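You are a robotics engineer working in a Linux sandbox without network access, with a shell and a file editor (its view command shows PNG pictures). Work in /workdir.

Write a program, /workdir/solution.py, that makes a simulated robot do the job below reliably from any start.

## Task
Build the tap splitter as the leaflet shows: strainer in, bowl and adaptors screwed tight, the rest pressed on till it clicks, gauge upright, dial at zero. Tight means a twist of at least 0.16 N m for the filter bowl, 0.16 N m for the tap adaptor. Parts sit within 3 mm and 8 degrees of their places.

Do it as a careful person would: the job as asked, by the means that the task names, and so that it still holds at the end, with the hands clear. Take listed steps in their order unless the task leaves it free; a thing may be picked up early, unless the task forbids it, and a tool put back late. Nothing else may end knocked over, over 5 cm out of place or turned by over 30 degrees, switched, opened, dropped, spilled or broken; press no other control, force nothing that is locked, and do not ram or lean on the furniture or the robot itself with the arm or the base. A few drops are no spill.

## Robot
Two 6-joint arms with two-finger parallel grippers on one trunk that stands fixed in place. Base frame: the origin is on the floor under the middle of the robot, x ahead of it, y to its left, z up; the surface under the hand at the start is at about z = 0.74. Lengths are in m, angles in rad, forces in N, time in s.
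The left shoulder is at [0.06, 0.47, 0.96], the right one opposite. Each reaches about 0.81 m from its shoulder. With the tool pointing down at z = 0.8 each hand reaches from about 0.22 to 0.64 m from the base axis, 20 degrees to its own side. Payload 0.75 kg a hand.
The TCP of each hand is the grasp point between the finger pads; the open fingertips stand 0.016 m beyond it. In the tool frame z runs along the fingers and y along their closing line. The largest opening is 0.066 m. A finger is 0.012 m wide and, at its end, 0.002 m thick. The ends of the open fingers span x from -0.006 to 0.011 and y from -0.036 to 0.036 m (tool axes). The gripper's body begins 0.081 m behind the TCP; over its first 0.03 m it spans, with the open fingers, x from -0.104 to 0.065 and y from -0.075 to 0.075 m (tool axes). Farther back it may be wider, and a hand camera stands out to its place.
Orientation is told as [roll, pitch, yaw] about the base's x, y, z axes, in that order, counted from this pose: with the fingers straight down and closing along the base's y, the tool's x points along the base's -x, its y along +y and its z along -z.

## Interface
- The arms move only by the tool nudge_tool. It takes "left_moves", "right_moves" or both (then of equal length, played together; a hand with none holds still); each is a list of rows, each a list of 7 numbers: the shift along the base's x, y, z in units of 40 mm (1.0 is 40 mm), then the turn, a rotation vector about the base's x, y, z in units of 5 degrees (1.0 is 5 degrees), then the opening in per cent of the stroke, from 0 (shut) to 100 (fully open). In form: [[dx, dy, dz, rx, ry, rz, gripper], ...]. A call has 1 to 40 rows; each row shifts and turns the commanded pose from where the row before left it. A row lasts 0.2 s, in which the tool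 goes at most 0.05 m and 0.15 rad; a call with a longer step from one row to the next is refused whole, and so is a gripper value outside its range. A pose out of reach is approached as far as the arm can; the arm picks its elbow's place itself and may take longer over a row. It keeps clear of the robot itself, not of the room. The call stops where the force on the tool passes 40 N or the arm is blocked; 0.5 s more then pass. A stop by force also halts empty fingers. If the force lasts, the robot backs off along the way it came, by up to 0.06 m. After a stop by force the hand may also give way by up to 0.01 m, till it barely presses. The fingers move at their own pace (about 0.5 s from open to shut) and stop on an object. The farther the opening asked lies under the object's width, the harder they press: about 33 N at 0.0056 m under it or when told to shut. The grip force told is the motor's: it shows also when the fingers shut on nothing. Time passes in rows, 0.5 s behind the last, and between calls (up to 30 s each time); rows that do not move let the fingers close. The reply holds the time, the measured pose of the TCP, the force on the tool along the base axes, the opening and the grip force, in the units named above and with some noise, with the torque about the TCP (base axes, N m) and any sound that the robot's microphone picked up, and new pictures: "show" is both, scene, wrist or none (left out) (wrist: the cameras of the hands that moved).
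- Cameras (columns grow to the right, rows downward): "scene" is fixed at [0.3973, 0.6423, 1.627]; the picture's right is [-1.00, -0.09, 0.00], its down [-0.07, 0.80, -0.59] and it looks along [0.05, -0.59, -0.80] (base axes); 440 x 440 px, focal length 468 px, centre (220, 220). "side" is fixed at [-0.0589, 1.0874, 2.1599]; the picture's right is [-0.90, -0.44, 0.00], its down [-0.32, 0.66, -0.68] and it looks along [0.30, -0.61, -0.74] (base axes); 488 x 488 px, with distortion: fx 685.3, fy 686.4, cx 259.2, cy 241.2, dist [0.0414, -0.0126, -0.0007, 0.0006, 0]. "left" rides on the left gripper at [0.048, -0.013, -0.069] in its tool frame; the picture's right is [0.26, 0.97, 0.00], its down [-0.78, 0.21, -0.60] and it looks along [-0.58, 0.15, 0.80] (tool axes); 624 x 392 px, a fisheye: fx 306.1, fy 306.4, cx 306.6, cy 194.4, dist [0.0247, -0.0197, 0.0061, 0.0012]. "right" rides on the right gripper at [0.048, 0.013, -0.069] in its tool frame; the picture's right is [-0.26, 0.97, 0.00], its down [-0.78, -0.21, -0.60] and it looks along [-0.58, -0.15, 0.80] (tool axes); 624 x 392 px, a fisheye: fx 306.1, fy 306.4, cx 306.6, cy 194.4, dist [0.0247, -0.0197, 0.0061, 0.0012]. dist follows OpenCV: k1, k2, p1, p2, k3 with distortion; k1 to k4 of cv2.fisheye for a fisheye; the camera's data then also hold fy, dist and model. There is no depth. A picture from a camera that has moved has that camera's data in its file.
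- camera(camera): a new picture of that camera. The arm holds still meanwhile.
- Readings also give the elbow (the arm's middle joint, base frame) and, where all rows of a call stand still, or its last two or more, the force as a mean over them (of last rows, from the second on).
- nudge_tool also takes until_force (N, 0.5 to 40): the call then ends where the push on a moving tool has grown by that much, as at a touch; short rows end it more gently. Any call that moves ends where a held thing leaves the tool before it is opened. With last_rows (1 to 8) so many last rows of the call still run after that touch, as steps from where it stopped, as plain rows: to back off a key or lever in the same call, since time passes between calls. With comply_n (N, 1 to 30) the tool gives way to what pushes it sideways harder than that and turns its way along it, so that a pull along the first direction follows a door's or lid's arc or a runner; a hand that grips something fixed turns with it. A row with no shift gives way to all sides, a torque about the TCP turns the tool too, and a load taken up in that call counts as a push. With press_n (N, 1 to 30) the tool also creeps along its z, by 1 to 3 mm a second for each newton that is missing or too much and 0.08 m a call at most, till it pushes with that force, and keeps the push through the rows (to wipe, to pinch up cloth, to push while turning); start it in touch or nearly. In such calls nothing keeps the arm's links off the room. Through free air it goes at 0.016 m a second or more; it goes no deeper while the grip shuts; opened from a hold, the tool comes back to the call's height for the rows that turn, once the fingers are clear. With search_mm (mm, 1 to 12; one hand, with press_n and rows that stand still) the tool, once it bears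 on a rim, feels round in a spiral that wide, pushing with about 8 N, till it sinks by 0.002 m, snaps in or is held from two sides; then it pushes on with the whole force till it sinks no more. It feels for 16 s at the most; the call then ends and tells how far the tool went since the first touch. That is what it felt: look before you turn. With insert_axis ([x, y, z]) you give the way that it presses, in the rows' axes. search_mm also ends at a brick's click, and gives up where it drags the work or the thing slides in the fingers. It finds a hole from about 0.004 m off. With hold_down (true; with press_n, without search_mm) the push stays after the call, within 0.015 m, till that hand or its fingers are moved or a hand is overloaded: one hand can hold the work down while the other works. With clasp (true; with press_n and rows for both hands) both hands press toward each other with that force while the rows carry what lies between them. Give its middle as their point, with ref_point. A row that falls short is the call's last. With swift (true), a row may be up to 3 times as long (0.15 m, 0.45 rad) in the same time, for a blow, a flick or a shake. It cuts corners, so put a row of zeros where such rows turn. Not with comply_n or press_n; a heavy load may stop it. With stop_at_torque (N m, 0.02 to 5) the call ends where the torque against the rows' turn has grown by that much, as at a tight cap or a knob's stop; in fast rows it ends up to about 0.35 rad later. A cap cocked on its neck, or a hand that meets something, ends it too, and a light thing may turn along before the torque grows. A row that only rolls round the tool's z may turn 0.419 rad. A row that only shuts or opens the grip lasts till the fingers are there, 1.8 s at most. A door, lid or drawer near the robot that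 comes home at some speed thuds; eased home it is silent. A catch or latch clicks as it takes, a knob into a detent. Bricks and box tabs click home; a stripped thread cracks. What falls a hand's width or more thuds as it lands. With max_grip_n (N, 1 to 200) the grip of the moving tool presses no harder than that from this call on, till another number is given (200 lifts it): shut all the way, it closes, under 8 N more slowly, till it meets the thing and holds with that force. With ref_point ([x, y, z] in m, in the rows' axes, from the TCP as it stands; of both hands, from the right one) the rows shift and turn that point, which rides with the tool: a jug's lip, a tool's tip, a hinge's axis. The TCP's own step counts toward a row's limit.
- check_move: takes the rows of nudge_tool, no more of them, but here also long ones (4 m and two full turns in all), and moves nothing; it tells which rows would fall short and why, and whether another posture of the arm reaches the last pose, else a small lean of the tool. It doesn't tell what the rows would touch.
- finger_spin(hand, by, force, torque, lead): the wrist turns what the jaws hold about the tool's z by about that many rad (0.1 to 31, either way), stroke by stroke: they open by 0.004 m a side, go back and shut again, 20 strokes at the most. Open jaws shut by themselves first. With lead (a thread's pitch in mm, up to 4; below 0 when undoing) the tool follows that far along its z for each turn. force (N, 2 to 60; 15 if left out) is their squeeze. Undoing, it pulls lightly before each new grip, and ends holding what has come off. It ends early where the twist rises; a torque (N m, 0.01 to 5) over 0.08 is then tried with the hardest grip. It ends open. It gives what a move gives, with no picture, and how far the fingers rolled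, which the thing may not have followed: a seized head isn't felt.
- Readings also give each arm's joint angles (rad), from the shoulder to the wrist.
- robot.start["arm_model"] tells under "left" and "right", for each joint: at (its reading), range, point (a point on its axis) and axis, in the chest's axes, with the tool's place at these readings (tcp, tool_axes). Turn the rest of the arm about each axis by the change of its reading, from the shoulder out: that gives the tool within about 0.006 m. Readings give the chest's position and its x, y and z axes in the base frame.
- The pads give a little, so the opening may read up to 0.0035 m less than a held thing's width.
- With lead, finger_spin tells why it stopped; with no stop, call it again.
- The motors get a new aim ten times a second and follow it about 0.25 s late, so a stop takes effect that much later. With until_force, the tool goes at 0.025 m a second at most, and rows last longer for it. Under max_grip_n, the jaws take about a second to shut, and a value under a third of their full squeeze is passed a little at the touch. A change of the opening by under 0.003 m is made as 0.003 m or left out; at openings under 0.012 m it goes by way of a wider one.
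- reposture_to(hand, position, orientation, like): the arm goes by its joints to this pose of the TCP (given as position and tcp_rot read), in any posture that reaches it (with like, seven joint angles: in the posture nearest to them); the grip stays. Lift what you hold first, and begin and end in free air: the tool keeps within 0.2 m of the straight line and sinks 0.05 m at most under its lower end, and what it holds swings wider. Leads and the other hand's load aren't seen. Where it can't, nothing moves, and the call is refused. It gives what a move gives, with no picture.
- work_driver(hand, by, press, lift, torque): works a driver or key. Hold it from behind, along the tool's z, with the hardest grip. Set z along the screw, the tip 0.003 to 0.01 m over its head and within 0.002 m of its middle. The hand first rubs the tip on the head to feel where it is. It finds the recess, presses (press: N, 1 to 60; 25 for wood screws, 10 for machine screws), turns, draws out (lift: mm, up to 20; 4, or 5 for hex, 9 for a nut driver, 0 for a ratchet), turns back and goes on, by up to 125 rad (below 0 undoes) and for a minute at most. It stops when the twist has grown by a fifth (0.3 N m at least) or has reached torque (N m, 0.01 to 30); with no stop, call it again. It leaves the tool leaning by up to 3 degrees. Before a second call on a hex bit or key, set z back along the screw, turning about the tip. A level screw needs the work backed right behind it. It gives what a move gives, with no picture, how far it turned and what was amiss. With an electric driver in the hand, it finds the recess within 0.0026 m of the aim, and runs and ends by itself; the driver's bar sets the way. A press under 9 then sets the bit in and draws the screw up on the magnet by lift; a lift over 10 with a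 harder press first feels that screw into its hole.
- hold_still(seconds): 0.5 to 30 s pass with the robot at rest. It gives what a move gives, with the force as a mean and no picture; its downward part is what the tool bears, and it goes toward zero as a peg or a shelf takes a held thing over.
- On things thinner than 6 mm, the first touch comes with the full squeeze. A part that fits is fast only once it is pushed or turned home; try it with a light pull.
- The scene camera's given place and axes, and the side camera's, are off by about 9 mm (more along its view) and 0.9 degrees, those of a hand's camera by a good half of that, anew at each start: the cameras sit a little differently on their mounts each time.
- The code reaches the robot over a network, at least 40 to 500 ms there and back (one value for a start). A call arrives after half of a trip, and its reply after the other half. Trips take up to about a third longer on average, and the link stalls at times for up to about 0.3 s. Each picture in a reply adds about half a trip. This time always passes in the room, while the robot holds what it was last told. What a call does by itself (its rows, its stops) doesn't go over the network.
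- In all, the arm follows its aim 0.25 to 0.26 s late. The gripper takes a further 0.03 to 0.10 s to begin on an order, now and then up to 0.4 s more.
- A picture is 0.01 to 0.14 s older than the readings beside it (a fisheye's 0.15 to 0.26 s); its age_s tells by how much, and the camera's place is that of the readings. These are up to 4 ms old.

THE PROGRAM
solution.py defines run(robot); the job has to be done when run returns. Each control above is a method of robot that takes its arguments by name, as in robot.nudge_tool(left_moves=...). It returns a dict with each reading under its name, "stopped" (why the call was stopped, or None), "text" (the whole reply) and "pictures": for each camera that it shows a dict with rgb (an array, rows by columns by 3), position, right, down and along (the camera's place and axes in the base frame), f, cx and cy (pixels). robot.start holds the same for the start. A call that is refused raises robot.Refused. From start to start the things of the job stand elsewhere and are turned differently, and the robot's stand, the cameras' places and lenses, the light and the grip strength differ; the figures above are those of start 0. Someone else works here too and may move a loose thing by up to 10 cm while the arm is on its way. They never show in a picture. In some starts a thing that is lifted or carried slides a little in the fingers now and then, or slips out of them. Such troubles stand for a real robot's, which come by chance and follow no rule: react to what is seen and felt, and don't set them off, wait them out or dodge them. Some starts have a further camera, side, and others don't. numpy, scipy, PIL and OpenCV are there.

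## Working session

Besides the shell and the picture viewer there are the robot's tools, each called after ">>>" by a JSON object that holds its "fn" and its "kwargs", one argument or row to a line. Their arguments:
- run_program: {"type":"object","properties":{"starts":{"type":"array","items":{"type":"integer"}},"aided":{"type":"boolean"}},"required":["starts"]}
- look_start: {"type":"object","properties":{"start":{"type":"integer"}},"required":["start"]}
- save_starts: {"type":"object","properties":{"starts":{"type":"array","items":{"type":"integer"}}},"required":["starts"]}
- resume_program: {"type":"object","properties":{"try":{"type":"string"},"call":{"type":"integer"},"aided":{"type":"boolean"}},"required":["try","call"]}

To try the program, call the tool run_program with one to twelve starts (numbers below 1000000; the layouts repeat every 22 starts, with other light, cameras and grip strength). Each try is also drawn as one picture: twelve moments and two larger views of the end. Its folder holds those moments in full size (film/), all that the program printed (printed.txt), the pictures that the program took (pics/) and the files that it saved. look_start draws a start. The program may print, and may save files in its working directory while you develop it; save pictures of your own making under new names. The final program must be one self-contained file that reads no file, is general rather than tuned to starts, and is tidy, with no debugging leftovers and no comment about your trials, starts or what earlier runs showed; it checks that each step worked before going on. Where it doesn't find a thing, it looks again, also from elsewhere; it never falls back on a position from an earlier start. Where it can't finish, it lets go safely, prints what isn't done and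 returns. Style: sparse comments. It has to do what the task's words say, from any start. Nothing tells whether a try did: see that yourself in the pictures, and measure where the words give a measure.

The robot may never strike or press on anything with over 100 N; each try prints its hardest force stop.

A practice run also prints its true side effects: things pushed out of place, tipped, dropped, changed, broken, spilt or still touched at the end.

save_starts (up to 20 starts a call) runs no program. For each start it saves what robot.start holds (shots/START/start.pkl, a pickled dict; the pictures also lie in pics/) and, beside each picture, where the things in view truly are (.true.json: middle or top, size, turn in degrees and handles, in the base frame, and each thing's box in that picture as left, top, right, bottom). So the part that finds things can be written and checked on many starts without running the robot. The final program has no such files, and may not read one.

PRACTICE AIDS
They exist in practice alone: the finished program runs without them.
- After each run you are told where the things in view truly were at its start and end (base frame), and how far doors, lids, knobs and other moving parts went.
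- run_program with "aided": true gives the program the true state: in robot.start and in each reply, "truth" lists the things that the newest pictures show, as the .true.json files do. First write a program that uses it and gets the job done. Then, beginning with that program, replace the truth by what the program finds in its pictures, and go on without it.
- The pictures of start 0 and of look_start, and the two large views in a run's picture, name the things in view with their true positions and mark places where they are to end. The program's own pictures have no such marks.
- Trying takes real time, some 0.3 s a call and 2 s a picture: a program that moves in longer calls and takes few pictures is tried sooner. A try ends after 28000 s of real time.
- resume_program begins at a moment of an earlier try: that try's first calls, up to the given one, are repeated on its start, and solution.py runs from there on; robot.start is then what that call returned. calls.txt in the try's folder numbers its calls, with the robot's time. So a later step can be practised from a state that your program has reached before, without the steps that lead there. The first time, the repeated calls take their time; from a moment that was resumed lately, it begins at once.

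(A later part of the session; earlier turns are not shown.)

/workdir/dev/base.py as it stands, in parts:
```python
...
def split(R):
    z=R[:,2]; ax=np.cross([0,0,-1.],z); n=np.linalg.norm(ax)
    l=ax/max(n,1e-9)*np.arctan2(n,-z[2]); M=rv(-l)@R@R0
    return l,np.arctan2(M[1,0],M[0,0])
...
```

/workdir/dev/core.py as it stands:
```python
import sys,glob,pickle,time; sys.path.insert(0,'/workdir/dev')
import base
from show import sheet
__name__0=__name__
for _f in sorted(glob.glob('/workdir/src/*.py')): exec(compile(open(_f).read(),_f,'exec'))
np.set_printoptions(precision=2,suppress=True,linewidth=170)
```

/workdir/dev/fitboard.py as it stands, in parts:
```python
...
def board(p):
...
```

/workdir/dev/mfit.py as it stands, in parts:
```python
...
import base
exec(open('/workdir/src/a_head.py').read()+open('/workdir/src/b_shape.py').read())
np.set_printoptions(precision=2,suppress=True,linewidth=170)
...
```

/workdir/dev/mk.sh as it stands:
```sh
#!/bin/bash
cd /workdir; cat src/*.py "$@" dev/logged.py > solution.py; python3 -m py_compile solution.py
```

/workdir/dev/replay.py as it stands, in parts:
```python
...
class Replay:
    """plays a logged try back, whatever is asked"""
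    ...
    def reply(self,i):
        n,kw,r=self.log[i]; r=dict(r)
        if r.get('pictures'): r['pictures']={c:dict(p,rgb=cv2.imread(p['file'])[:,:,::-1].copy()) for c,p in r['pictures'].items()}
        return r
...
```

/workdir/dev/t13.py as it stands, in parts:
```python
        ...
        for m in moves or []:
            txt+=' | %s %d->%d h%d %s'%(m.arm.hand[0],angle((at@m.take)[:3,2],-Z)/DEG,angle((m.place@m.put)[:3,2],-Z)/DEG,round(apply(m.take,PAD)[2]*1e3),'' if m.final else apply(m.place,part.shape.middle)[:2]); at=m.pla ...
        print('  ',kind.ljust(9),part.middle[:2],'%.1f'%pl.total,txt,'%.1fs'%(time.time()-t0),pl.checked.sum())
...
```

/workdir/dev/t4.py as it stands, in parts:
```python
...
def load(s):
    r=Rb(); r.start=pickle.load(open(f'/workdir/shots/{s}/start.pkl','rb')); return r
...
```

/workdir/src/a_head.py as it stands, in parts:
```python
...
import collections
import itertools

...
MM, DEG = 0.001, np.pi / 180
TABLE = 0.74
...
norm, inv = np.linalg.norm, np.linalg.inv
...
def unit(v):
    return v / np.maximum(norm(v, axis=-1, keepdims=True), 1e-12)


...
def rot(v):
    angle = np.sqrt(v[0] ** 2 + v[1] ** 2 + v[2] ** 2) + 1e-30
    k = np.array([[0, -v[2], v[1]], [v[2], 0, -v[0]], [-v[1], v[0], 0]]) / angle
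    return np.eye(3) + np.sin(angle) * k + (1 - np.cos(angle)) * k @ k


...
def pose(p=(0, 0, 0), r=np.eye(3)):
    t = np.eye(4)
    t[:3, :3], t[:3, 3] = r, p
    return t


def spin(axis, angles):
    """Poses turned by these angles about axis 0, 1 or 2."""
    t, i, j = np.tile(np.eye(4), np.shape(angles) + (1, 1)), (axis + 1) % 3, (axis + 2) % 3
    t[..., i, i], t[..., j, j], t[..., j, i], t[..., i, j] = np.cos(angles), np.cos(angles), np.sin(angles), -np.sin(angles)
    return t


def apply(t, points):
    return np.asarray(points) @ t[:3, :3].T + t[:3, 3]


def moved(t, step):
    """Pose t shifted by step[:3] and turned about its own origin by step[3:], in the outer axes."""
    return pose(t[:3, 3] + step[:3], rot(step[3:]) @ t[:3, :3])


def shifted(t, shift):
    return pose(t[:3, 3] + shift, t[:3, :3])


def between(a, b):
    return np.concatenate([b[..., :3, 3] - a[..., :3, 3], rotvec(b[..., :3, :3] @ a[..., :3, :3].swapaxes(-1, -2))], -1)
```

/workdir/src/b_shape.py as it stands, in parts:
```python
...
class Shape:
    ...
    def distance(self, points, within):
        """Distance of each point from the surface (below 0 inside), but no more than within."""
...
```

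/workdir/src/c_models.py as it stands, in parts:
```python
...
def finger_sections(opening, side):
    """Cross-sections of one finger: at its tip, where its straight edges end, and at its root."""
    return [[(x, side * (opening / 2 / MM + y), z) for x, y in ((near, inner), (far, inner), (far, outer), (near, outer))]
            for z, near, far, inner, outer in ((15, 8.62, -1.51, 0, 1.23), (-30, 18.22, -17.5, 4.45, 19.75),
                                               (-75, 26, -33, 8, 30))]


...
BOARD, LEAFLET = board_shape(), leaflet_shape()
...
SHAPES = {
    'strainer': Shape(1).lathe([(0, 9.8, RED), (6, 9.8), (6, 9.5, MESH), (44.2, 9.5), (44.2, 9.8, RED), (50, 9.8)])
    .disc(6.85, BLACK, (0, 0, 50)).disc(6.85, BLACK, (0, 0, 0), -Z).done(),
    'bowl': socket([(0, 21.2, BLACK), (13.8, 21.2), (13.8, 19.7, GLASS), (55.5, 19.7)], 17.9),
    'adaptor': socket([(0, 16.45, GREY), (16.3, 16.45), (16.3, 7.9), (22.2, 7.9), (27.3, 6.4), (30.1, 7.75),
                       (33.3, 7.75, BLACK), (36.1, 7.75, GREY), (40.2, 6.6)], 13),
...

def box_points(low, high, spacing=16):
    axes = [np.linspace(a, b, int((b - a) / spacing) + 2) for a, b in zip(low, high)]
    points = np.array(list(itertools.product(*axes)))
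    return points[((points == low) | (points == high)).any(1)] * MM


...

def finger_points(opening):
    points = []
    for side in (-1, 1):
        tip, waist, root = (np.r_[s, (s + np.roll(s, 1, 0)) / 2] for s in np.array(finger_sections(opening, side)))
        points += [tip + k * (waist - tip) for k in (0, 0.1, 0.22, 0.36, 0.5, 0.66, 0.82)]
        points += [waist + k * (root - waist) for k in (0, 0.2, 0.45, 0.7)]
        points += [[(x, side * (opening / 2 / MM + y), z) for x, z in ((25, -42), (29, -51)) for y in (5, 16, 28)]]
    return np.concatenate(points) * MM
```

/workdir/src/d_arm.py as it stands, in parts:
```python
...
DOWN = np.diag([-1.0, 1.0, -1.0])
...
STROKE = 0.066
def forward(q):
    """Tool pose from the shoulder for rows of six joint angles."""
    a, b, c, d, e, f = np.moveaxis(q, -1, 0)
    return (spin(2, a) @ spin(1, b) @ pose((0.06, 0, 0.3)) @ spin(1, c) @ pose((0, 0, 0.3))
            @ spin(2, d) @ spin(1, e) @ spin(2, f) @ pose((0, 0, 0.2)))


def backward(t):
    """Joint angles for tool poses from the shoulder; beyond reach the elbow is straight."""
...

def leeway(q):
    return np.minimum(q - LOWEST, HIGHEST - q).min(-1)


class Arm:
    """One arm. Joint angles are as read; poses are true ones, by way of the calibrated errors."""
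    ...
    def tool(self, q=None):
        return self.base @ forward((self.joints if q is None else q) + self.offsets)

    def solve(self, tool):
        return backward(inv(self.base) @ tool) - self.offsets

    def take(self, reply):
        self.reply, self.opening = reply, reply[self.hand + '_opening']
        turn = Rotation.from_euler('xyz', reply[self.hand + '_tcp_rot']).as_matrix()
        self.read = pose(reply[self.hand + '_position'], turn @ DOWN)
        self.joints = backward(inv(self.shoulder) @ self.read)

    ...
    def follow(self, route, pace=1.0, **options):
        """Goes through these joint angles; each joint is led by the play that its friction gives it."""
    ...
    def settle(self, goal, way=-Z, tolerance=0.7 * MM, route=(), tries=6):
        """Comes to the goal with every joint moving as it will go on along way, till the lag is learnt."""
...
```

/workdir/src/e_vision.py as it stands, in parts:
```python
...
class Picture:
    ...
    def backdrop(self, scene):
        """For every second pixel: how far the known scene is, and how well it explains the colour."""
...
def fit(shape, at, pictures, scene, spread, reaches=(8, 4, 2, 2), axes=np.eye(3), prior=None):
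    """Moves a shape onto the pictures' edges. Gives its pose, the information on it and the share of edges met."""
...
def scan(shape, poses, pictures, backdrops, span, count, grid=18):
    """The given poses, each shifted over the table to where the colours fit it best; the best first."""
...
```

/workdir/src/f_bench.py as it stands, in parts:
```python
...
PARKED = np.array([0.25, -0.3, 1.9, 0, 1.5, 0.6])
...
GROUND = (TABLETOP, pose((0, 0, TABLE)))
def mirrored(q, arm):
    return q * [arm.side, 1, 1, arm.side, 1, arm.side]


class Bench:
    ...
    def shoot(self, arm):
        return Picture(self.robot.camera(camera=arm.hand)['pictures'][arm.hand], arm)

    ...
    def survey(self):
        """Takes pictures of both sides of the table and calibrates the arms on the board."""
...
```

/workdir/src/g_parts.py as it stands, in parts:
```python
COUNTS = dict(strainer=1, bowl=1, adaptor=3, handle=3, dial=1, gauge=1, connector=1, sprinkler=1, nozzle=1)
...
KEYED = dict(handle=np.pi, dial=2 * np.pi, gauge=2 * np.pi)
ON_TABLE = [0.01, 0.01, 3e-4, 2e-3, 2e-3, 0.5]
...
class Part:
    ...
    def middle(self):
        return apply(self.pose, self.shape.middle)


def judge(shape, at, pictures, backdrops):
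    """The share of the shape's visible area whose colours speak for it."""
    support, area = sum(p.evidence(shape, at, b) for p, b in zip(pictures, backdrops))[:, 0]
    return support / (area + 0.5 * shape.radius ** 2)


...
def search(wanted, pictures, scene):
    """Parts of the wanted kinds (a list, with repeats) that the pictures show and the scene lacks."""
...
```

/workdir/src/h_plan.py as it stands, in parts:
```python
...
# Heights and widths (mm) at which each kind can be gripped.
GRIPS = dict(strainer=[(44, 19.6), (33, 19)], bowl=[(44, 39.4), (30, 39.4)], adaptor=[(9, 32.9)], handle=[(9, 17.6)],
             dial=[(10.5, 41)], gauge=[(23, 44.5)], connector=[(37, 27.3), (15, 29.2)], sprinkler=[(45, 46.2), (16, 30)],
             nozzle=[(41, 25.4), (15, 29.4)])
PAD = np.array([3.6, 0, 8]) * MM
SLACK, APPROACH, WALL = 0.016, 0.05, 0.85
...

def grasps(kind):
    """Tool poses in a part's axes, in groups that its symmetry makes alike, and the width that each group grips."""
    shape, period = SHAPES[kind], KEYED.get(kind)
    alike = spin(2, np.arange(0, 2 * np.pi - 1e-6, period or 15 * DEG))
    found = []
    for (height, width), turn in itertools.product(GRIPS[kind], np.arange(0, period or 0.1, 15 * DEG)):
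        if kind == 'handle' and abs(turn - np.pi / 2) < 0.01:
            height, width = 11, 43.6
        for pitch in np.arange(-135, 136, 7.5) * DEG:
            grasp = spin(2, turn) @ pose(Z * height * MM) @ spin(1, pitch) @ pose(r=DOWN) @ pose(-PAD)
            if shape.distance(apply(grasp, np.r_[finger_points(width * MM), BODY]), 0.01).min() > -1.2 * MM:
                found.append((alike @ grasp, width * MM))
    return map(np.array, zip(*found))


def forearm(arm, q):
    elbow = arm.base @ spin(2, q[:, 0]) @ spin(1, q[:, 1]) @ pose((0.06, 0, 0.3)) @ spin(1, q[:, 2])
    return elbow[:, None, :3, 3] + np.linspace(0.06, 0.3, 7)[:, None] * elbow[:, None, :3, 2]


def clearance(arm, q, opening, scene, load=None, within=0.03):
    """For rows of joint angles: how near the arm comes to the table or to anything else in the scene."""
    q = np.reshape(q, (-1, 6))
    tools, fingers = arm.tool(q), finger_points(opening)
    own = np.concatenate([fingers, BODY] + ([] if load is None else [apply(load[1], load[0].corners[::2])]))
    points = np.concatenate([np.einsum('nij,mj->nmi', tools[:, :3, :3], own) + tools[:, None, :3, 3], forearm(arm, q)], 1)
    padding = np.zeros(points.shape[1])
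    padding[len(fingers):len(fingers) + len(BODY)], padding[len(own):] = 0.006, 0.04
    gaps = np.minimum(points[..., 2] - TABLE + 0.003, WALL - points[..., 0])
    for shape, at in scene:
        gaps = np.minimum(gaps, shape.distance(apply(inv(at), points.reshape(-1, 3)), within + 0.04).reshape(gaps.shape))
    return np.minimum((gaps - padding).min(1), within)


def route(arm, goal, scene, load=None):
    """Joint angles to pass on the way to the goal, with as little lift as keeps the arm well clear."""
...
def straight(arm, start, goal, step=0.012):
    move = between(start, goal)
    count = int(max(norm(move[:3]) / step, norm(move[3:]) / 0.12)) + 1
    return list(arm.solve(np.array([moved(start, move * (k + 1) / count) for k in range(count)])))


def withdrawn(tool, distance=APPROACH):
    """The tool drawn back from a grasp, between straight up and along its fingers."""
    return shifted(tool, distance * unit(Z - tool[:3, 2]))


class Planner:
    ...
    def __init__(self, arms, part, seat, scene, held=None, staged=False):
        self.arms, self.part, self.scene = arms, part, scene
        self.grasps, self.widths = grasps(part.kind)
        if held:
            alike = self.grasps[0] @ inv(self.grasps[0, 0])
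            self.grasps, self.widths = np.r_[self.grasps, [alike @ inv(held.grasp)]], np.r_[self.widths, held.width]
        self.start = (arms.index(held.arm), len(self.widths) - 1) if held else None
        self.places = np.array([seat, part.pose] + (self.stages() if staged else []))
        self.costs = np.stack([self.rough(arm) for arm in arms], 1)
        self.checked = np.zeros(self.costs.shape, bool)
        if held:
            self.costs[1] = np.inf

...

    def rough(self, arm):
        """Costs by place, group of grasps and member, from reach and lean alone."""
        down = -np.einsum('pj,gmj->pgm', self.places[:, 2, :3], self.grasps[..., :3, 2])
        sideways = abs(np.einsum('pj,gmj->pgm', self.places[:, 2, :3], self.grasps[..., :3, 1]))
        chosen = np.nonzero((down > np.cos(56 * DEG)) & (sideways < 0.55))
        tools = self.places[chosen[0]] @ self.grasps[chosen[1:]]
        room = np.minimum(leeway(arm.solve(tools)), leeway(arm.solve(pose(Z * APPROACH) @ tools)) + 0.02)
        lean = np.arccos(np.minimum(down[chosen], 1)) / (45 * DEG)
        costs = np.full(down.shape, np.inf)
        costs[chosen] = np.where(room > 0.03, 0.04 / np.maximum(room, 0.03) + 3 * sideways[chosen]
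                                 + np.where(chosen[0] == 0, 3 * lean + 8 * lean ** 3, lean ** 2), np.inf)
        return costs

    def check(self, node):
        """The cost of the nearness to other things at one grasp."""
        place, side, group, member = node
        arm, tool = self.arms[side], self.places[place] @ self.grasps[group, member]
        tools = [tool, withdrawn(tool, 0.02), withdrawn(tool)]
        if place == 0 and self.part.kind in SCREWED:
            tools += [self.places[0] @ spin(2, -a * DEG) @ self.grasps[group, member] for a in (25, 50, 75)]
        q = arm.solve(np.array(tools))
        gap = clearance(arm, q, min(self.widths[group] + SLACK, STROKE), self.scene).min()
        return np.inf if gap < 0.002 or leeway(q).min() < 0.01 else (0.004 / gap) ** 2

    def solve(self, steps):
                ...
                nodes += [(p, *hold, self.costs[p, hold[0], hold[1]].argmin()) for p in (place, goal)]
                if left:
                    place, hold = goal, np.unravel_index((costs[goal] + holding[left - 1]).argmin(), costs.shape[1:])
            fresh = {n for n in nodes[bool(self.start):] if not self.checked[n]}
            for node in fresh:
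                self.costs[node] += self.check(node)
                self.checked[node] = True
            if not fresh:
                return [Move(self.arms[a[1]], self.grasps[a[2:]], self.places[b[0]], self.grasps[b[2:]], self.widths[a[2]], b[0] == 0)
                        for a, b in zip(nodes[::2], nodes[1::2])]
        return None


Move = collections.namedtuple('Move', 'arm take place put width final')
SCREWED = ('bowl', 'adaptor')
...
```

View /workdir/view/v.png

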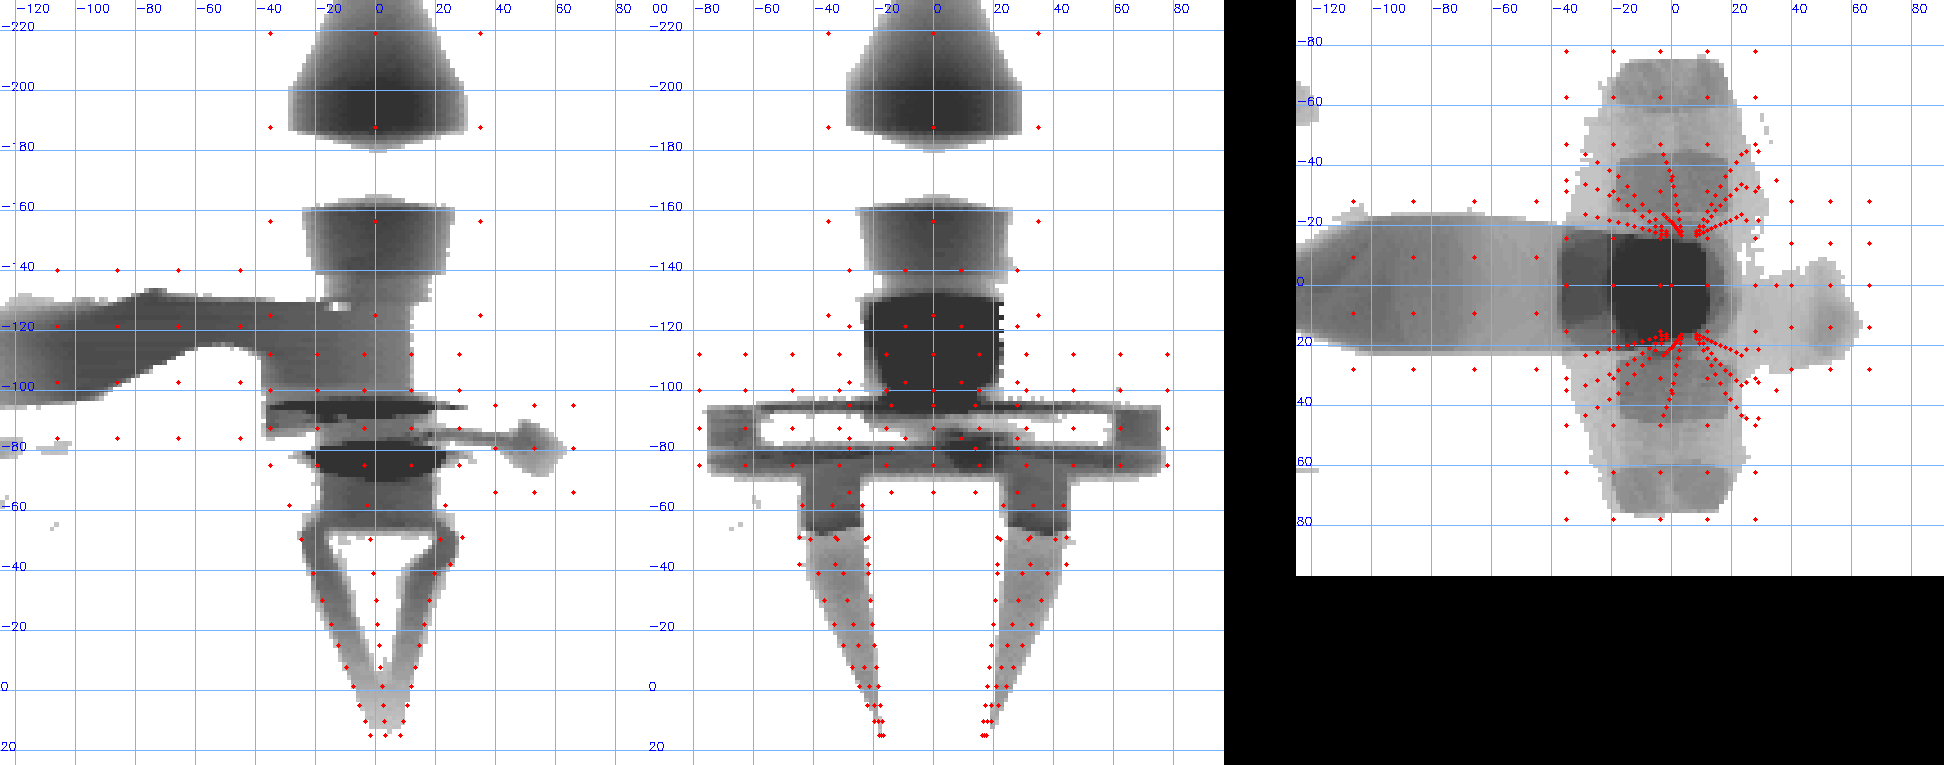

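```bash
cd /workdir && python3 - <<'EOF'
s=open('src/c_models.py').read()
a=s.index("def box_points"); b=s.index("def finger_points")
s=s[:a]+'''def box_points(low, high, spacing=13):
    axes = [np.linspace(a, b, int((b - a) / spacing) + 2) for a, b in zip(low, high)]
    points = np.array(list(itertools.product(*axes)))
    return points[((points == low) | (points == high)).any(1)] * MM


# The right gripper's rail, its plate, the camera, the housing opposite and the wrist; the left one mirrors it.
BODY = np.concatenate([box_points((-23, -76, -98), (23, 76, -70), 16), box_points((-37, -40, -98), (32, 40, -85), 24),
                       box_points((40, -1, -90), (63, 27, -69)), box_points((-105, -23, -135), (-82, 23, -96)),
                       box_points((-70, -23, -135), (-35, 23, -108), 18), box_points((-38, -38, -240), (38, 38, -150), 39)])


'''+s[b:]
s=s.replace("(-75, 26, -33, 8, 30))]","(-75, 26, -33, 8, 30))]")
s=s.replace("for k in (0, 0.2, 0.45, 0.7)]","for k in (0, 0.2, 0.45)]")
s=s.replace("for x, z in ((25, -42), (29, -51)) for y in (5, 16, 28)]]","for x, z in ((25, -42), (29, -51), (20, -62), (-20, -62))\n                    for y in (7, 17, 29)]]")
open('src/c_models.py','w').write(s)
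s=open('src/h_plan.py').read()
s=s.replace("own = np.concatenate([fingers, BODY] +","own = np.concatenate([fingers, BODY * [1, -arm.side, 1]] +")
s=s.replace("= 0.006, 0.04","= 0.002, 0.04")
a=s.index("def grasps(kind):"); b=s.index("def forearm")
s=s[:a]+'''@functools.lru_cache()
def grasps(kind):
    """Tool poses in a part's axes, in groups that its symmetry makes alike, and the width that each group grips.

    Each comes with an eased pose, for standing the part up from a tilt that it will right by itself."""
    shape, period = SHAPES[kind], KEYED.get(kind)
    alike = spin(2, np.arange(0, 2 * np.pi - 1e-6, period or 15 * DEG))
    found = []
    for (height, width), turn in itertools.product(GRIPS[kind], np.arange(0, period or 0.1, 15 * DEG)):
        if kind == 'handle' and abs(turn - np.pi / 2) < 0.01:
            width = 43.6
        for pitch in np.arange(-135, 136, 7.5) * DEG:
            ease = np.sign(pitch) * np.clip(abs(pitch) - 40 * DEG, 0, (6 if shape.middle[2] > 0.022 else 18) * DEG)
            grasp, eased = (spin(2, turn) @ pose(Z * (height * MM + rise)) @ spin(1, a) @ pose(r=DOWN) @ pose(-PAD)
                            for a, rise in ((pitch, 0), (pitch - ease, 0.014 * np.sin(abs(ease)))))
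            if shape.distance(apply(grasp, np.r_[finger_points(width * MM), BODY]), 0.01).min() > -1.2 * MM:
                found.append((alike @ grasp, alike @ eased, width * MM))
    return [np.array(column) for column in zip(*found)]


'''+s[b:]
s=s.replace('''        self.grasps, self.widths = grasps(part.kind)
        if held:
            alike = self.grasps[0] @ inv(self.grasps[0, 0])
            self.grasps, self.widths = np.r_[self.grasps, [alike @ inv(held.grasp)]], np.r_[self.widths, held.width]
''','''        self.grasps, self.eased, self.widths = grasps(part.kind)
        if held:
            own = [self.grasps[0] @ inv(self.grasps[0, 0]) @ inv(held.grasp)]
            self.grasps, self.eased, self.widths = np.r_[self.grasps, own], np.r_[self.eased, own], np.r_[self.widths, held.width]
''')
s=s.replace('''        self.costs = np.stack''','''        self.standing = (self.places[:, 2, 2] > 0.99) & (np.arange(len(self.places)) > 1)
        self.costs = np.stack''')
s=s.replace('''        down = -np.einsum('pj,gmj->pgm', self.places[:, 2, :3], self.grasps[..., :3, 2])
''','''        down, eased = (-np.einsum('pj,gmj->pgm', self.places[:, 2, :3], g[..., :3, 2]) for g in (self.grasps, self.eased))
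        down, ease = np.where(self.standing[:, None, None], eased, down), self.standing[:, None, None] * (eased - down)
''')
s=s.replace("(down > np.cos(56 * DEG))","(down > np.cos(61 * DEG))")
s=s.replace("tools = self.places[chosen[0]] @ self.grasps[chosen[1:]]","tools = self.tool(*chosen)")
s=s.replace("+ 3 * sideways[chosen]","+ 3 * sideways[chosen] + 4 * ease[chosen]")
s=s.replace('''    def rough(self, arm):''','''    def tool(self, place, group, member):
        return self.places[place] @ np.where(self.standing[place, None, None], self.eased[group, member], self.grasps[group, member])

    def rough(self, arm):''')
s=s.replace("self.arms[side], self.places[place] @ self.grasps[group, member]","self.arms[side], self.tool(place, group, member)")
s=s.replace("self.places[b[0]], self.grasps[b[2:]], self.widths[a[2]], b[0] == 0)","self.tool(b[0], *b[2:]), self.places[b[0]], self.widths[a[2]], b[0] == 0)")
s=s.replace("'arm take place put width final'","'arm grasp tool place width final'")
s=s.replace("handle=[(9, 17.6)]","handle=[(11, 17.6)]")
open('src/h_plan.py','w').write(s)
s=open('src/a_head.py').read()
s=s.replace("import itertools","import functools\nimport itertools")
open('src/a_head.py','w').write(s)
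s=open('dev/t13.py').read()
s=s.replace("m.take","m.grasp").replace("(m.place@m.put)","m.tool")
open('dev/t13.py','w').write(s)
EOF
cd dev && python3 t13.py 0 2 13 9
```

```text
start 0 0.018
   strainer  [0.28 0.17] 0.9  | l 7->7 h44  0.1s 48
   bowl      [0.52 0.26] 8.8  | l 46->40 h44 [0.33 0.16] | l 7->7 h30  0.5s 126
   adaptor   [ 0.42 -0.46] 12.0  | r 36->57 h9 [0.33 0.  ] | l 14->14 h9  0.9s 284
   adaptor   [ 0.62 -0.22] 12.2  | r 39->57 h9 [ 0.33 -0.07] | r 0->0 h9  1.3s 470
   adaptor   [ 0.4  -0.14] 15.0  | r 0->0 h9 [ 0.33 -0.07] | r 52->41 h9 [ 0.33 -0.16] | r 0->0 h9  3.2s 1302
   handle    [0.65 0.37] 5.0  | l 22->22 h11  0.1s 4
   handle    [0.41 0.23] 7.8  | l 0->0 h11 [0.33 0.  ] | r 7->7 h11  1.0s 333
   handle    [0.47 0.34] 6.7  | l 0->0 h11 [0.33 0.  ] | r 0->0 h11  1.6s 580
   gauge     [0.59 0.34] 7.2  | l 0->0 h23 [0.33 0.  ] | r 14->14 h23  0.8s 146
   dial      [0.59 0.26] 10.5  5.6s 2139
   connector [ 0.55 -0.47] 12.7  | r 36->53 h15 [0.33 0.07] | l 7->7 h15  0.4s 74
   sprinkler [ 0.6  -0.34] 0.5  | r 0->0 h45  0.1s 24
   nozzle    [ 0.39 -0.31] 8.0  | r 42->46 h15 [ 0.52 -0.53] | r 0->0 h41  1.8s 522
start 2 0.074
   strainer  [0.43 0.46] 0.3  | l 0->0 h44  0.2s 78
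   bowl      [0.54 0.45] 7.8  | l 39->46 h30 [0.33 0.16] | l 0->0 h44  0.9s 221
   adaptor   [ 0.42 -0.19] 15.1  | r 0->0 h9 [ 0.33 -0.07] | l 52->41 h9 [0.33 0.16] | l 0->0 h9  3.0s 1439
   adaptor   [ 0.67 -0.26] 17.5  | r 15->15 h9 [ 0.33 -0.16] | r 52->41 h9 [ 0.33 -0.16] | r 14->15 h9  2.7s 1269
   adaptor   [ 0.68 -0.36] 11.5  | r 39->57 h9 [ 0.52 -0.53] | r 0->0 h9  1.7s 733
   handle    [0.66 0.26] 3.1  | l 14->14 h11  0.0s 8
   handle    [0.78 0.49] inf  0.0s 0
   handle    [0.63 0.03] inf  0.0s 0
   gauge     [0.63 0.41] 9.3  | l 7->7 h23 [0.33 0.07] | r 22->22 h23  0.4s 99
   dial      [0.51 0.37] 3.3  | l 7->7 h10  0.2s 96
   connector [ 0.52 -0.15] 9.9  | r 49->40 h15 [0.33 0.07] | l 0->0 h37  0.9s 202
   sprinkler [ 0.55 -0.23] 1.7  | r 14->14 h45  0.0s 15
   nozzle    [ 0.41 -0.37] 8.0  | r 42->46 h15 [ 0.52 -0.53] | r 0->0 h41  1.2s 450
start 13 -0.133
   strainer  [0.33 0.11] 5.2  | l 29->29 h44  0.0s 18
   bowl      [0.41 0.23] 10.4  | l 55->37 h30  0.2s 19
   adaptor   [ 0.48 -0.38] 10.3  | r 37->57 h9 [ 0.33 -0.07] | r 0->0 h9  0.6s 200
   adaptor   [ 0.53 -0.4 ] 10.2  | r 37->57 h9 [ 0.33 -0.07] | r 0->0 h9  1.0s 325
   adaptor   [ 0.5  -0.51] 10.0  | r 44->49 h9 [ 0.53 -0.4 ] | r 0->0 h9  1.0s 385
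   handle    [0.65 0.27] 7.5  | l 14->14 h11 [0.33 0.  ] | r 0->0 h11  0.9s 388
   handle    [0.66 0.35] 7.5  | l 14->14 h11 [0.33 0.  ] | r 0->0 h11  1.1s 443
   handle    [ 0.62 -0.07] inf  0.1s 8
   gauge     [0.56 0.32] 5.7  | l 0->0 h23 [0.33 0.  ] | r 0->0 h23  1.3s 543
   dial      [0.48 0.13] 10.8  | l 0->0 h11 [0.33 0.  ] | r 14->14 h11  2.2s 868
   connector [ 0.33 -0.32] 8.2  | r 32->53 h37 [ 0.33 -0.07] | r 0->0 h37  0.9s 240
   sprinkler [ 0.32 -0.22] 0.2  | r 0->0 h45  0.1s 37
   nozzle    [ 0.54 -0.59] 8.1  | r 42->46 h15 [ 0.33 -0.16] | r 0->0 h41  1.9s 560
start 9 -0.039
   strainer  [0.52 0.25] 1.7  | l 14->14 h44  0.1s 34
   bowl      [0.43 0.4 ] 9.2  | l 46->40 h44 [0.33 0.16] | l 14->14 h30  0.4s 104
   adaptor   [ 0.43 -0.29] 10.1  | r 44->49 h9 [ 0.33 -0.07] | r 0->0 h9  1.0s 406
   adaptor   [ 0.51 -0.33] 10.1  | r 36->57 h9 [ 0.33 -0.07] | r 0->0 h9  1.7s 590
   adaptor   [ 0.76 -0.36] inf  0.0s 0
   handle    [0.63 0.22] 7.1  | l 30->29 h11  0.0s 4
   handle    [0.43 0.19] 6.8  | l 0->0 h11 [0.33 0.  ] | r 0->0 h11  1.3s 532
   handle    [0.68 0.35] 7.6  | l 14->14 h11 [0.33 0.  ] | r 0->0 h11  0.9s 342
   gauge     [0.55 0.32] 6.3  | l 0->0 h23 [0.33 0.  ] | r 7->7 h23  0.8s 297
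   dial      [0.5  0.19] 9.8  | l 29->29 h10  0.3s 32
   connector [ 0.53 -0.46] 10.0  | r 49->40 h15 [ 0.52 -0.53] | r 0->0 h15  1.4s 516
   sprinkler [ 0.39 -0.38] 0.2  | r 0->0 h45  0.1s 38
   nozzle    [ 0.62 -0.3 ] 9.8  | r 58->37 h15 [ 0.33 -0.16] | r 0->0 h41  1.4s 431
```

```bash
cd /workdir/dev && cat > t16.py <<'EOF'
from replay import *
def jac(q):
    t=forward(q); return np.stack([between(t,forward(q+1e-5*e))/1e-5 for e in np.eye(6)],1)
def lags(name):
    r=Replay(name); arms={h:Arm(r,h) for h in ('left','right')}; out=[]
    for n,kw,rep in r.log:
        if n!='nudge_tool': continue
        for h,a in arms.items():
            a.take(rep)
            if h+'_moves' in kw:
                for row in kw[h+'_moves']: a.aim=moved(a.aim,np.r_[np.array(row[:3])*.04,np.array(row[3:6])*5*DEG])
                qc=backward(inv(a.shoulder)@a.aim); w=np.r_[rep[h+'_contact_force'],rep[h+'_ft_torque']]
                out.append(np.r_[qc-a.joints,jac(a.joints).T@w,a.joints,a.side])
    return np.array(out)
if __name__=='__main__':
  for s in (0,2,9,13,15,17):
    D=lags(f'010_start{s}')
    for side in (1,-1):
        d=D[D[:,-1]==side]; txt=''
        for j in range(6):
            c=np.polyfit(d[:,j],d[:,6+j],1); res=d[:,6+j]-np.polyval(c,d[:,j])
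            txt+=' | %.0f %.2f sd%.2f lag%.0f'%(-c[0],c[1],res.std(),np.median(abs(d[:,j]-np.median(d[:,j])*0))*1e3)
        print(s,side,txt)
EOF
python3 t16.py
```

```text
0 1  | 25 -0.35 sd0.88 lag7 | -5 0.79 sd1.28 lag21 | 83 0.51 sd3.65 lag16 | 3 0.09 sd0.27 lag16 | -9 -0.03 sd2.79 lag17 | -1 -0.00 sd0.04 lag10
0 -1  | 54 0.53 sd0.68 lag6 | -24 0.81 sd1.11 lag21 | 71 0.65 sd3.34 lag23 | 1 0.01 sd0.28 lag19 | -18 0.25 sd2.80 lag19 | -1 0.00 sd0.04 lag12
2 1  | 56 -0.37 sd0.66 lag8 | 14 0.11 sd1.41 lag20 | 59 0.66 sd3.58 lag16 | 2 0.05 sd0.29 lag17 | 9 -0.20 sd2.34 lag17 | -1 0.00 sd0.04 lag11
2 -1  | 48 0.37 sd0.79 lag8 | -6 0.49 sd1.11 lag23 | 16 0.17 sd3.55 lag33 | 2 -0.10 sd0.24 lag20 | 6 -0.43 sd2.78 lag34 | -1 -0.00 sd0.05 lag15
9 1  | 47 -0.48 sd0.55 lag6 | -22 0.77 sd1.08 lag23 | 74 0.59 sd3.26 lag26 | 1 0.08 sd0.21 lag17 | -17 0.09 sd2.73 lag21 | -1 0.01 sd0.04 lag14
9 -1  | 20 0.35 sd0.66 lag8 | -0 0.53 sd1.13 lag18 | 91 0.98 sd3.29 lag13 | 4 -0.07 sd0.24 lag18 | -8 0.33 sd2.60 lag27 | -1 -0.00 sd0.04 lag16
13 1  | 53 -0.66 sd0.76 lag8 | -19 1.12 sd0.90 lag23 | 55 2.10 sd3.62 lag32 | 3 0.14 sd0.23 lag27 | -17 0.84 sd2.71 lag40 | -1 -0.00 sd0.04 lag20
13 -1  | 13 0.15 sd0.65 lag5 | -6 0.60 sd1.05 lag21 | 86 0.69 sd3.10 lag11 | -2 0.03 sd0.22 lag14 | -3 -0.18 sd2.27 lag8 | -1 -0.00 sd0.05 lag9
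15 1  | 50 -0.51 sd0.62 lag8 | -19 0.64 sd1.20 lag21 | 73 0.35 sd3.29 lag28 | 5 0.14 sd0.24 lag20 | -38 0.42 sd2.72 lag26 | -1 -0.00 sd0.05 lag14
15 -1  | 45 0.54 sd0.71 lag7 | 7 0.38 sd0.89 lag22 | 28 0.59 sd3.21 lag25 | 1 -0.04 sd0.25 lag22 | 16 -0.44 sd2.33 lag23 | -0 0.01 sd0.04 lag13
17 1  | 55 -0.61 sd0.76 lag7 | -4 0.49 sd1.05 lag22 | 30 0.61 sd3.33 lag31 | 3 0.13 sd0.25 lag17 | 7 -0.30 sd2.47 lag23 | -0 -0.01 sd0.03 lag12
17 -1  | 22 0.22 sd0.80 lag6 | 13 0.40 sd1.14 lag23 | 42 0.61 sd3.28 lag14 | 0 -0.04 sd0.23 lag17 | 20 -0.44 sd2.38 lag14 | 0 0.01 sd0.03 lag10
```

```bash
cd /workdir && python3 - <<'EOF'
s=open('src/d_arm.py').read()
s=s.replace('''def leeway(q):''','''def jacobian(q):
    return between(forward(q), forward(q + 1e-6 * np.eye(6))).T / 1e-6


def leeway(q):''')
open('src/d_arm.py','w').write(s)
EOF
cat > src/i_work.py <<'EOF'


# ---------------------------------------------------------------- handling

Held = collections.namedtuple('Held', 'arm grasp width')
IN_HAND = [0.004, 0.001, 0.004, 0.03, 0.15, 0.06]


class Builder(Bench):
    def __init__(self, robot):
        super().__init__(robot)
        self.leaflet, self.parts, self.active = None, [], None

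    def scene(self, *left_out):
        return [(BOARD, self.board), (LEAFLET, self.leaflet)] + [(p.shape, p.pose) for p in self.parts if p not in left_out]

    def take_stock(self):
        pictures = self.survey()
        views, scene = [pictures[i] for i in (0, 4, 7, 11)], [GROUND, (BOARD, self.board)]
        backdrops = [p.backdrop(scene) for p in views]
        at = scan(LEAFLET, [pose((0.68, self.board[1, 3], TABLE), rot(Z * a * DEG)) for a in range(-120, -59, 10)], views, backdrops, 0.15, 21, 50)[0]
        at = scan(LEAFLET, [moved(at, np.r_[0, 0, 0, Z * a * DEG]) for a in range(-6, 7, 3)], views, backdrops, 0.02, 9, 60)[0]
        self.leaflet = fit(LEAFLET, at, views, scene, [0.03, 0.03, 1e-4, 1e-4, 1e-4, 0.1], (12, 6, 3))[0]
        self.parts = search([kind for kind, n in COUNTS.items() for _ in range(n)], pictures, [GROUND] + self.scene())

    def way(self, arm, tool, part=None, grasp=None):
        """The route to a tool pose, once the other arm is out of the way."""
        if self.active not in (arm, None):
            self.active.follow(route(self.active, mirrored(PARKED, self.active), self.scene(part)))
        self.active = arm
        return route(arm, arm.solve(tool), self.scene(part), part and (part.shape, grasp))

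    def go(self, arm, tool, part=None, grasp=None):
        way = self.way(arm, tool, part, grasp)
        return arm.follow(way + way[-1:])

    def glide(self, arm, goal, pace=0.3, **options):
        way = straight(arm, arm.tool(arm.planned), goal)
        return arm.follow(way + way[-1:], pace, **options)

    def clasp(self, arm, opening, **options):
        arm.grip = float(np.clip(100 * opening / STROKE, 0, 100))
        return arm.follow([arm.planned] * 2, **options)

    def relocate(self, part, picture):
        """Fits a lying part anew. Tells whether it is still there."""
        scene = [GROUND] + self.scene(part)
        at, _, met = fit(part.shape, part.pose, [picture], scene, ON_TABLE, (10, 5, 3, 2))
        score = judge(part.shape, at, [picture], [picture.backdrop(scene)]) * met ** 0.5
        print('  relocate', part.kind, (between(part.pose, at) * [1e3, 1e3, 1e3, 57, 57, 57]).round(1), round(met, 2), round(score, 2))
        if score > 0.3:
            part.pose = at
        return score > 0.3

    def in_hand(self, part, grasp, picture):
        """The part's pose in the tool's axes, as the picture shows it."""
        scene = [GROUND] + self.scene(part)
        centre = pose(apply(inv(grasp), PAD))
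        at, _, met = fit(part.shape, picture.tool @ grasp, [picture], scene, IN_HAND, (16, 8, 4, 2, 2), picture.tool[:3, :3])
        score = judge(part.shape, at, [picture], [picture.backdrop(scene)]) * met ** 0.5
        seen = inv(picture.tool) @ at
        print('  in hand', part.kind, (between(grasp @ centre, seen @ centre) * [1e3, 1e3, 1e3, 57, 57, 57]).round(1), round(met, 2), round(score, 2))
        return seen if score > 0.3 else None

    def pick(self, part, move, force=200):
        arm = move.arm
        arm.grip = min(100, 100 * (move.width + SLACK) / STROKE)
        self.go(arm, withdrawn(part.pose @ move.grasp))
        if not self.relocate(part, self.shoot(arm)):
            return None
        tool = part.pose @ move.grasp
        near = withdrawn(tool, 0.03)
        arm.settle(near, unit(tool[:3, 3] - near[:3, 3]), 1.0 * MM)
        self.glide(arm, tool)
        print('  pick miss', (between(tool, arm.tool()) * [1e3, 1e3, 1e3, 57, 57, 57]).round(1))
        self.clasp(arm, 0, max_grip_n=force)
        grasp = inv(arm.tool()) @ part.pose
        print('  grip', arm.opening, move.width, arm.reply[arm.hand + '_grip_force'])
        self.glide(arm, shifted(tool, Z * APPROACH), 0.5)
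        return self.in_hand(part, grasp, self.shoot(arm))
EOF
cat > dev/logged.py <<'EOF'


import pickle, time, traceback, os, copy
np.set_printoptions(precision=2, suppress=True, linewidth=200)
class Logged:
    def __init__(self, robot):
        self.robot, self.start, self.Refused, self.log, self.base = robot, robot.start, robot.Refused, [], 0
    def __getattr__(self, name):
        def call(**kw):
            r = getattr(self.robot, name)(**kw)
            keep = dict(r)
            if r.get('pictures'):
                keep['pictures'] = {k: {a: b for a, b in v.items() if a != 'rgb'} for k, v in r['pictures'].items()}
            self.log.append((name, kw, keep))
            extra = [l for l in r['text'].split('\n') if 'heard' in l or 'sound' in l.lower() or 'click' in l]
            if r.get('stopped') or extra: print('   [%d]' % (self.base + len(self.log)), r.get('stopped'), extra)
            return r
        return call
    def dump(self):
        pickle.dump((self.start, self.log), open('log.pkl', 'wb'))
import io
class _P(pickle.Pickler):
    def persistent_id(self, o):
        if isinstance(o, Logged): return 'robot'
        if isinstance(o, type) and globals().get(o.__name__) is o and o.__name__[0].isupper() and o.__name__ != 'Rotation': return 'c:' + o.__name__
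        if isinstance(o, Shape):
            for k, v in list(SHAPES.items()) + [('BOARD', BOARD), ('LEAFLET', LEAFLET)]:
                if v is o: return 's:' + k
class _U(pickle.Unpickler):
    def persistent_load(self, k):
        return LOG if k == 'robot' else globals()[k[2:]] if k[0] == 'c' or k[2:].isupper() else SHAPES[k[2:]]
def checkpoint(b, extra=None):
    n = LOG.base + len(LOG.log)
    with open('state%d.pkl' % n, 'wb') as f: _P(f).dump((b, extra))
    print('checkpoint', n)
def restore(run, n):
    LOG.base = n
    return _U(open('/workdir/runs/%s/state%d.pkl' % (run, n), 'rb')).load()
_main = run
def run(robot):
    global LOG
    LOG = Logged(robot)
    try:
        _main(LOG)
    finally:
        LOG.dump()
        print('cpu', round(time.process_time()))
EOF
cat > dev/x3.py <<'EOF'


def f6(v): return (v * [1e3, 1e3, 1e3, 57.3, 57.3, 57.3]).round(1)
def run(robot):
    b = Builder(robot)
    b.take_stock()
    checkpoint(b)
    L, R = b.arms
    for xy, yaw in (((0.33, 0.02), -60), ((0.5, 0.52), 30)):
        L.grip = 10
        t = pose((*xy, TABLE + 0.025), rot(Z * yaw * DEG) @ DOWN)
        b.go(L, shifted(t, Z * .04))
        n = len(robot.log)
        L.settle(t); print('settle', len(robot.log) - n, f6(between(t, L.tool())))
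        for d in (5, 10, 15, 20, 25, 30, 35, 40, 30, 20, 10, 0):
            g = shifted(t, -Z * d * MM); b.glide(L, g)
            print(d, f6(between(t, L.tool())), ((L.planned - L.joints) * 1e3).round(1), L.reply['left_contact_force'], L.reply['left_ft_torque'])
        print(jacobian(L.joints)[:3].round(3))
        b.glide(L, shifted(t, Z * .05))
EOF
dev/mk.sh dev/x3.py
```

```text
(no output)
```

>>> {"fn": "run_program", "kwargs": {
  "starts": [0]
}}

```text
start 0: the program ran to its end; ended at 140 s after 69 calls; force stops 7, the hardest at 58 N; side effects: none; picture: runs/012_start0/film.png
truly, at the start (base frame, m): mesh strainer middle [0.278, 0.171, 0.765], turned -138.0 degrees; filter bowl middle [0.509, 0.266, 0.762], turned 129.0 degrees; tap adaptor middle [0.399, -0.141, 0.754], turned 8.0 degrees; tap adaptor middle [0.619, -0.219, 0.754], turned -152.0 degrees; tap adaptor middle [0.412, -0.459, 0.754], turned -61.0 degrees; valve handle middle [0.65, 0.376, 0.75], turned -132.0 degrees; valve handle middle [0.407, 0.236, 0.75], turned -118.0 degrees; valve handle middle [0.469, 0.337, 0.75], turned -176.0 degrees; timer dial middle [0.586, 0.262, 0.749], turned -3.0 degrees; pressure gauge middle [0.583, 0.342, 0.755], turned -9.0 degrees; hose connector middle [0.544, -0.466, 0.754], turned 16.0 degrees; sprinkler head middle [0.6, -0.343, 0.764], turned -8.0 degrees; spray nozzle middle [0.388, -0.311, 0.754], turned 97.0 degrees
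truly, at the end (base frame, m): mesh strainer middle [0.278, 0.171, 0.765], turned -138.0 degrees; filter bowl middle [0.509, 0.266, 0.762], turned 129.0 degrees; tap adaptor middle [0.399, -0.141, 0.754], turned 8.0 degrees; tap adaptor middle [0.619, -0.219, 0.754], turned -152.0 degrees; tap adaptor middle [0.412, -0.459, 0.754], turned -61.0 degrees; valve handle middle [0.65, 0.376, 0.75], turned -132.0 degrees; valve handle middle [0.407, 0.236, 0.75], turned -118.0 degrees; valve handle middle [0.469, 0.337, 0.75], turned -176.0 degrees; timer dial middle [0.586, 0.262, 0.749], turned -3.0 degrees; pressure gauge middle [0.583, 0.342, 0.755], turned -9.0 degrees; hose connector middle [0.544, -0.466, 0.754], turned 16.0 degrees; sprinkler head middle [0.6, -0.343, 0.764], turned -8.0 degrees; spray nozzle middle [0.388, -0.311, 0.754], turned 97.0 degrees; spare tape roll middle [0.515, 0.845, 0.764], turned -90.0 degrees
.3  -0.2] [0. 0. 0. 0. 0. 0.] [-0.7, 1.1, 5.7] [-0.04, -0.06, -0.05]
20 [  0.9   0.5 -10.3  -0.1   0.    0. ] [ -2.2  20.   -2.8   1.3 -15.8  -2.6] [-13.3, 23.8, 21.7] [0.53, 0.26, -0.12]
10 [ 1.   0.1 -9.8 -0.1  0.2  0.3] [-2.9 -1.1  3.2  3.7 -2.5  0.5] [-1.5, 2.5, -4.4] [-0.27, -0.22, -0.01]
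0 [-0.4  2.1 -4.1  0.4  0.4  0.3] [-2.4 -8.1  0.5  3.  -2.9  1.4] [-0.4, -0.2, -6.4] [-0.26, -0.24, 0.01]
[[ 0.44 -0.1  -0.18  0.15 -0.1   0.  ]
 [ 0.27  0.17  0.3   0.09  0.17  0.  ]
 [ 0.   -0.52 -0.25  0.    0.01  0.  ]]
settle 3 [ 0.3 -0.1 -1.1  0.2 -0.   0.3]
5 [-1.   0.4 -5.4  0.1  0.4 -0.2] [ 0.2 -2.2  2.3 -4.2 -7.1 -1.1] [0.4, -0.2, 4.0] [0.0, 0.28, 0.05]
10 [ -0.1   1.3 -10.    0.1   0.1  -0.2] [-2.3 -0.6  1.1 -2.4 -1.2 -3.7] [4.9, -0.3, 3.4] [-0.08, 0.35, 0.01]
15 [  0.    1.1 -12.2   0.2   0.   -0.2] [-1.1  5.9  0.9 -4.2 -7.  -1.2] [2.7, 0.7, 8.4] [-0.02, 0.37, -0.04]
20 [  0.2   1.2 -12.4   0.2   0.   -0.2] [ -1.3  16.6   1.3  -4.2 -18.2  -1.5] [-3.2, -0.7, 17.8] [-0.13, 0.59, 0.07]
25 [  0.4   1.3 -12.7   0.1  -0.1  -0.2] [ -1.8  28.5  -1.   -2.9 -25.   -2.9] [-6.3, -1.5, 29.6] [-0.17, 0.88, 0.04]
30 [  0.6   1.6 -12.8   0.2  -0.2  -0.2] [ -2.   40.4  -2.7  -4.1 -33.5  -2.3] [-17.2, -0.9, 35.2] [-0.22, 0.92, 0.05]
   [63] stopped in row 2 (left hand): the force on the tool passed its limit at 43 N (the readings are from after the stop); the commanded pose is now the measured one []
35 [  0.1   1.3 -12.3   0.2  -0.   -0.2] [0. 0. 0. 0. 0. 0.] [-3.4, -0.6, 4.6] [-0.01, 0.01, -0.08]
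   [64] stopped in row 4 (left hand): the force on the tool passed its limit at 58 N (the readings are from after the stop); the commanded pose is now the measured one []
40 [  0.3   1.3 -12.3   0.2  -0.   -0.2] [0. 0. 0. 0. 0. 0.] [-1.5, -1.2, 4.2] [-0.06, 0.01, -0.01]
   [65] stopped in row 3 (left hand): the force on the tool passed its limit at 40 N (the readings are from after the stop); the commanded pose is now the measured one []
30 [  0.3   1.2 -12.3   0.1  -0.1  -0.1] [0. 0. 0. 0. 0. 0.] [-4.6, -1.2, 3.7] [0.06, -0.16, -0.06]
20 [  0.9   1.  -12.4   0.2  -0.4   0.2] [-1.1 18.4 -2.2 -2.9 -9.2  3.9] [-11.9, 1.3, 22.4] [-0.11, 0.61, -0.04]
10 [ -0.4  -1.4 -12.2   0.1   0.2   0.2] [ 4.2 -5.5  0.9 -3.5  1.2 10.5] [11.0, 2.3, -6.1] [0.0, 0.17, -0.05]
0 [-0.5 -1.5 -3.8  0.1  0.2  0.2] [ 4.3 -8.8  0.1 -3.4  5.3 10.5] [6.2, 1.5, -6.7] [0.06, -0.3, -0.07]
[[-0.05 -0.19 -0.4  -0.02 -0.2   0.  ]
 [ 0.43 -0.02 -0.05  0.15 -0.02  0.  ]
 [ 0.   -0.44 -0.21  0.    0.    0.  ]]
cpu 18
```

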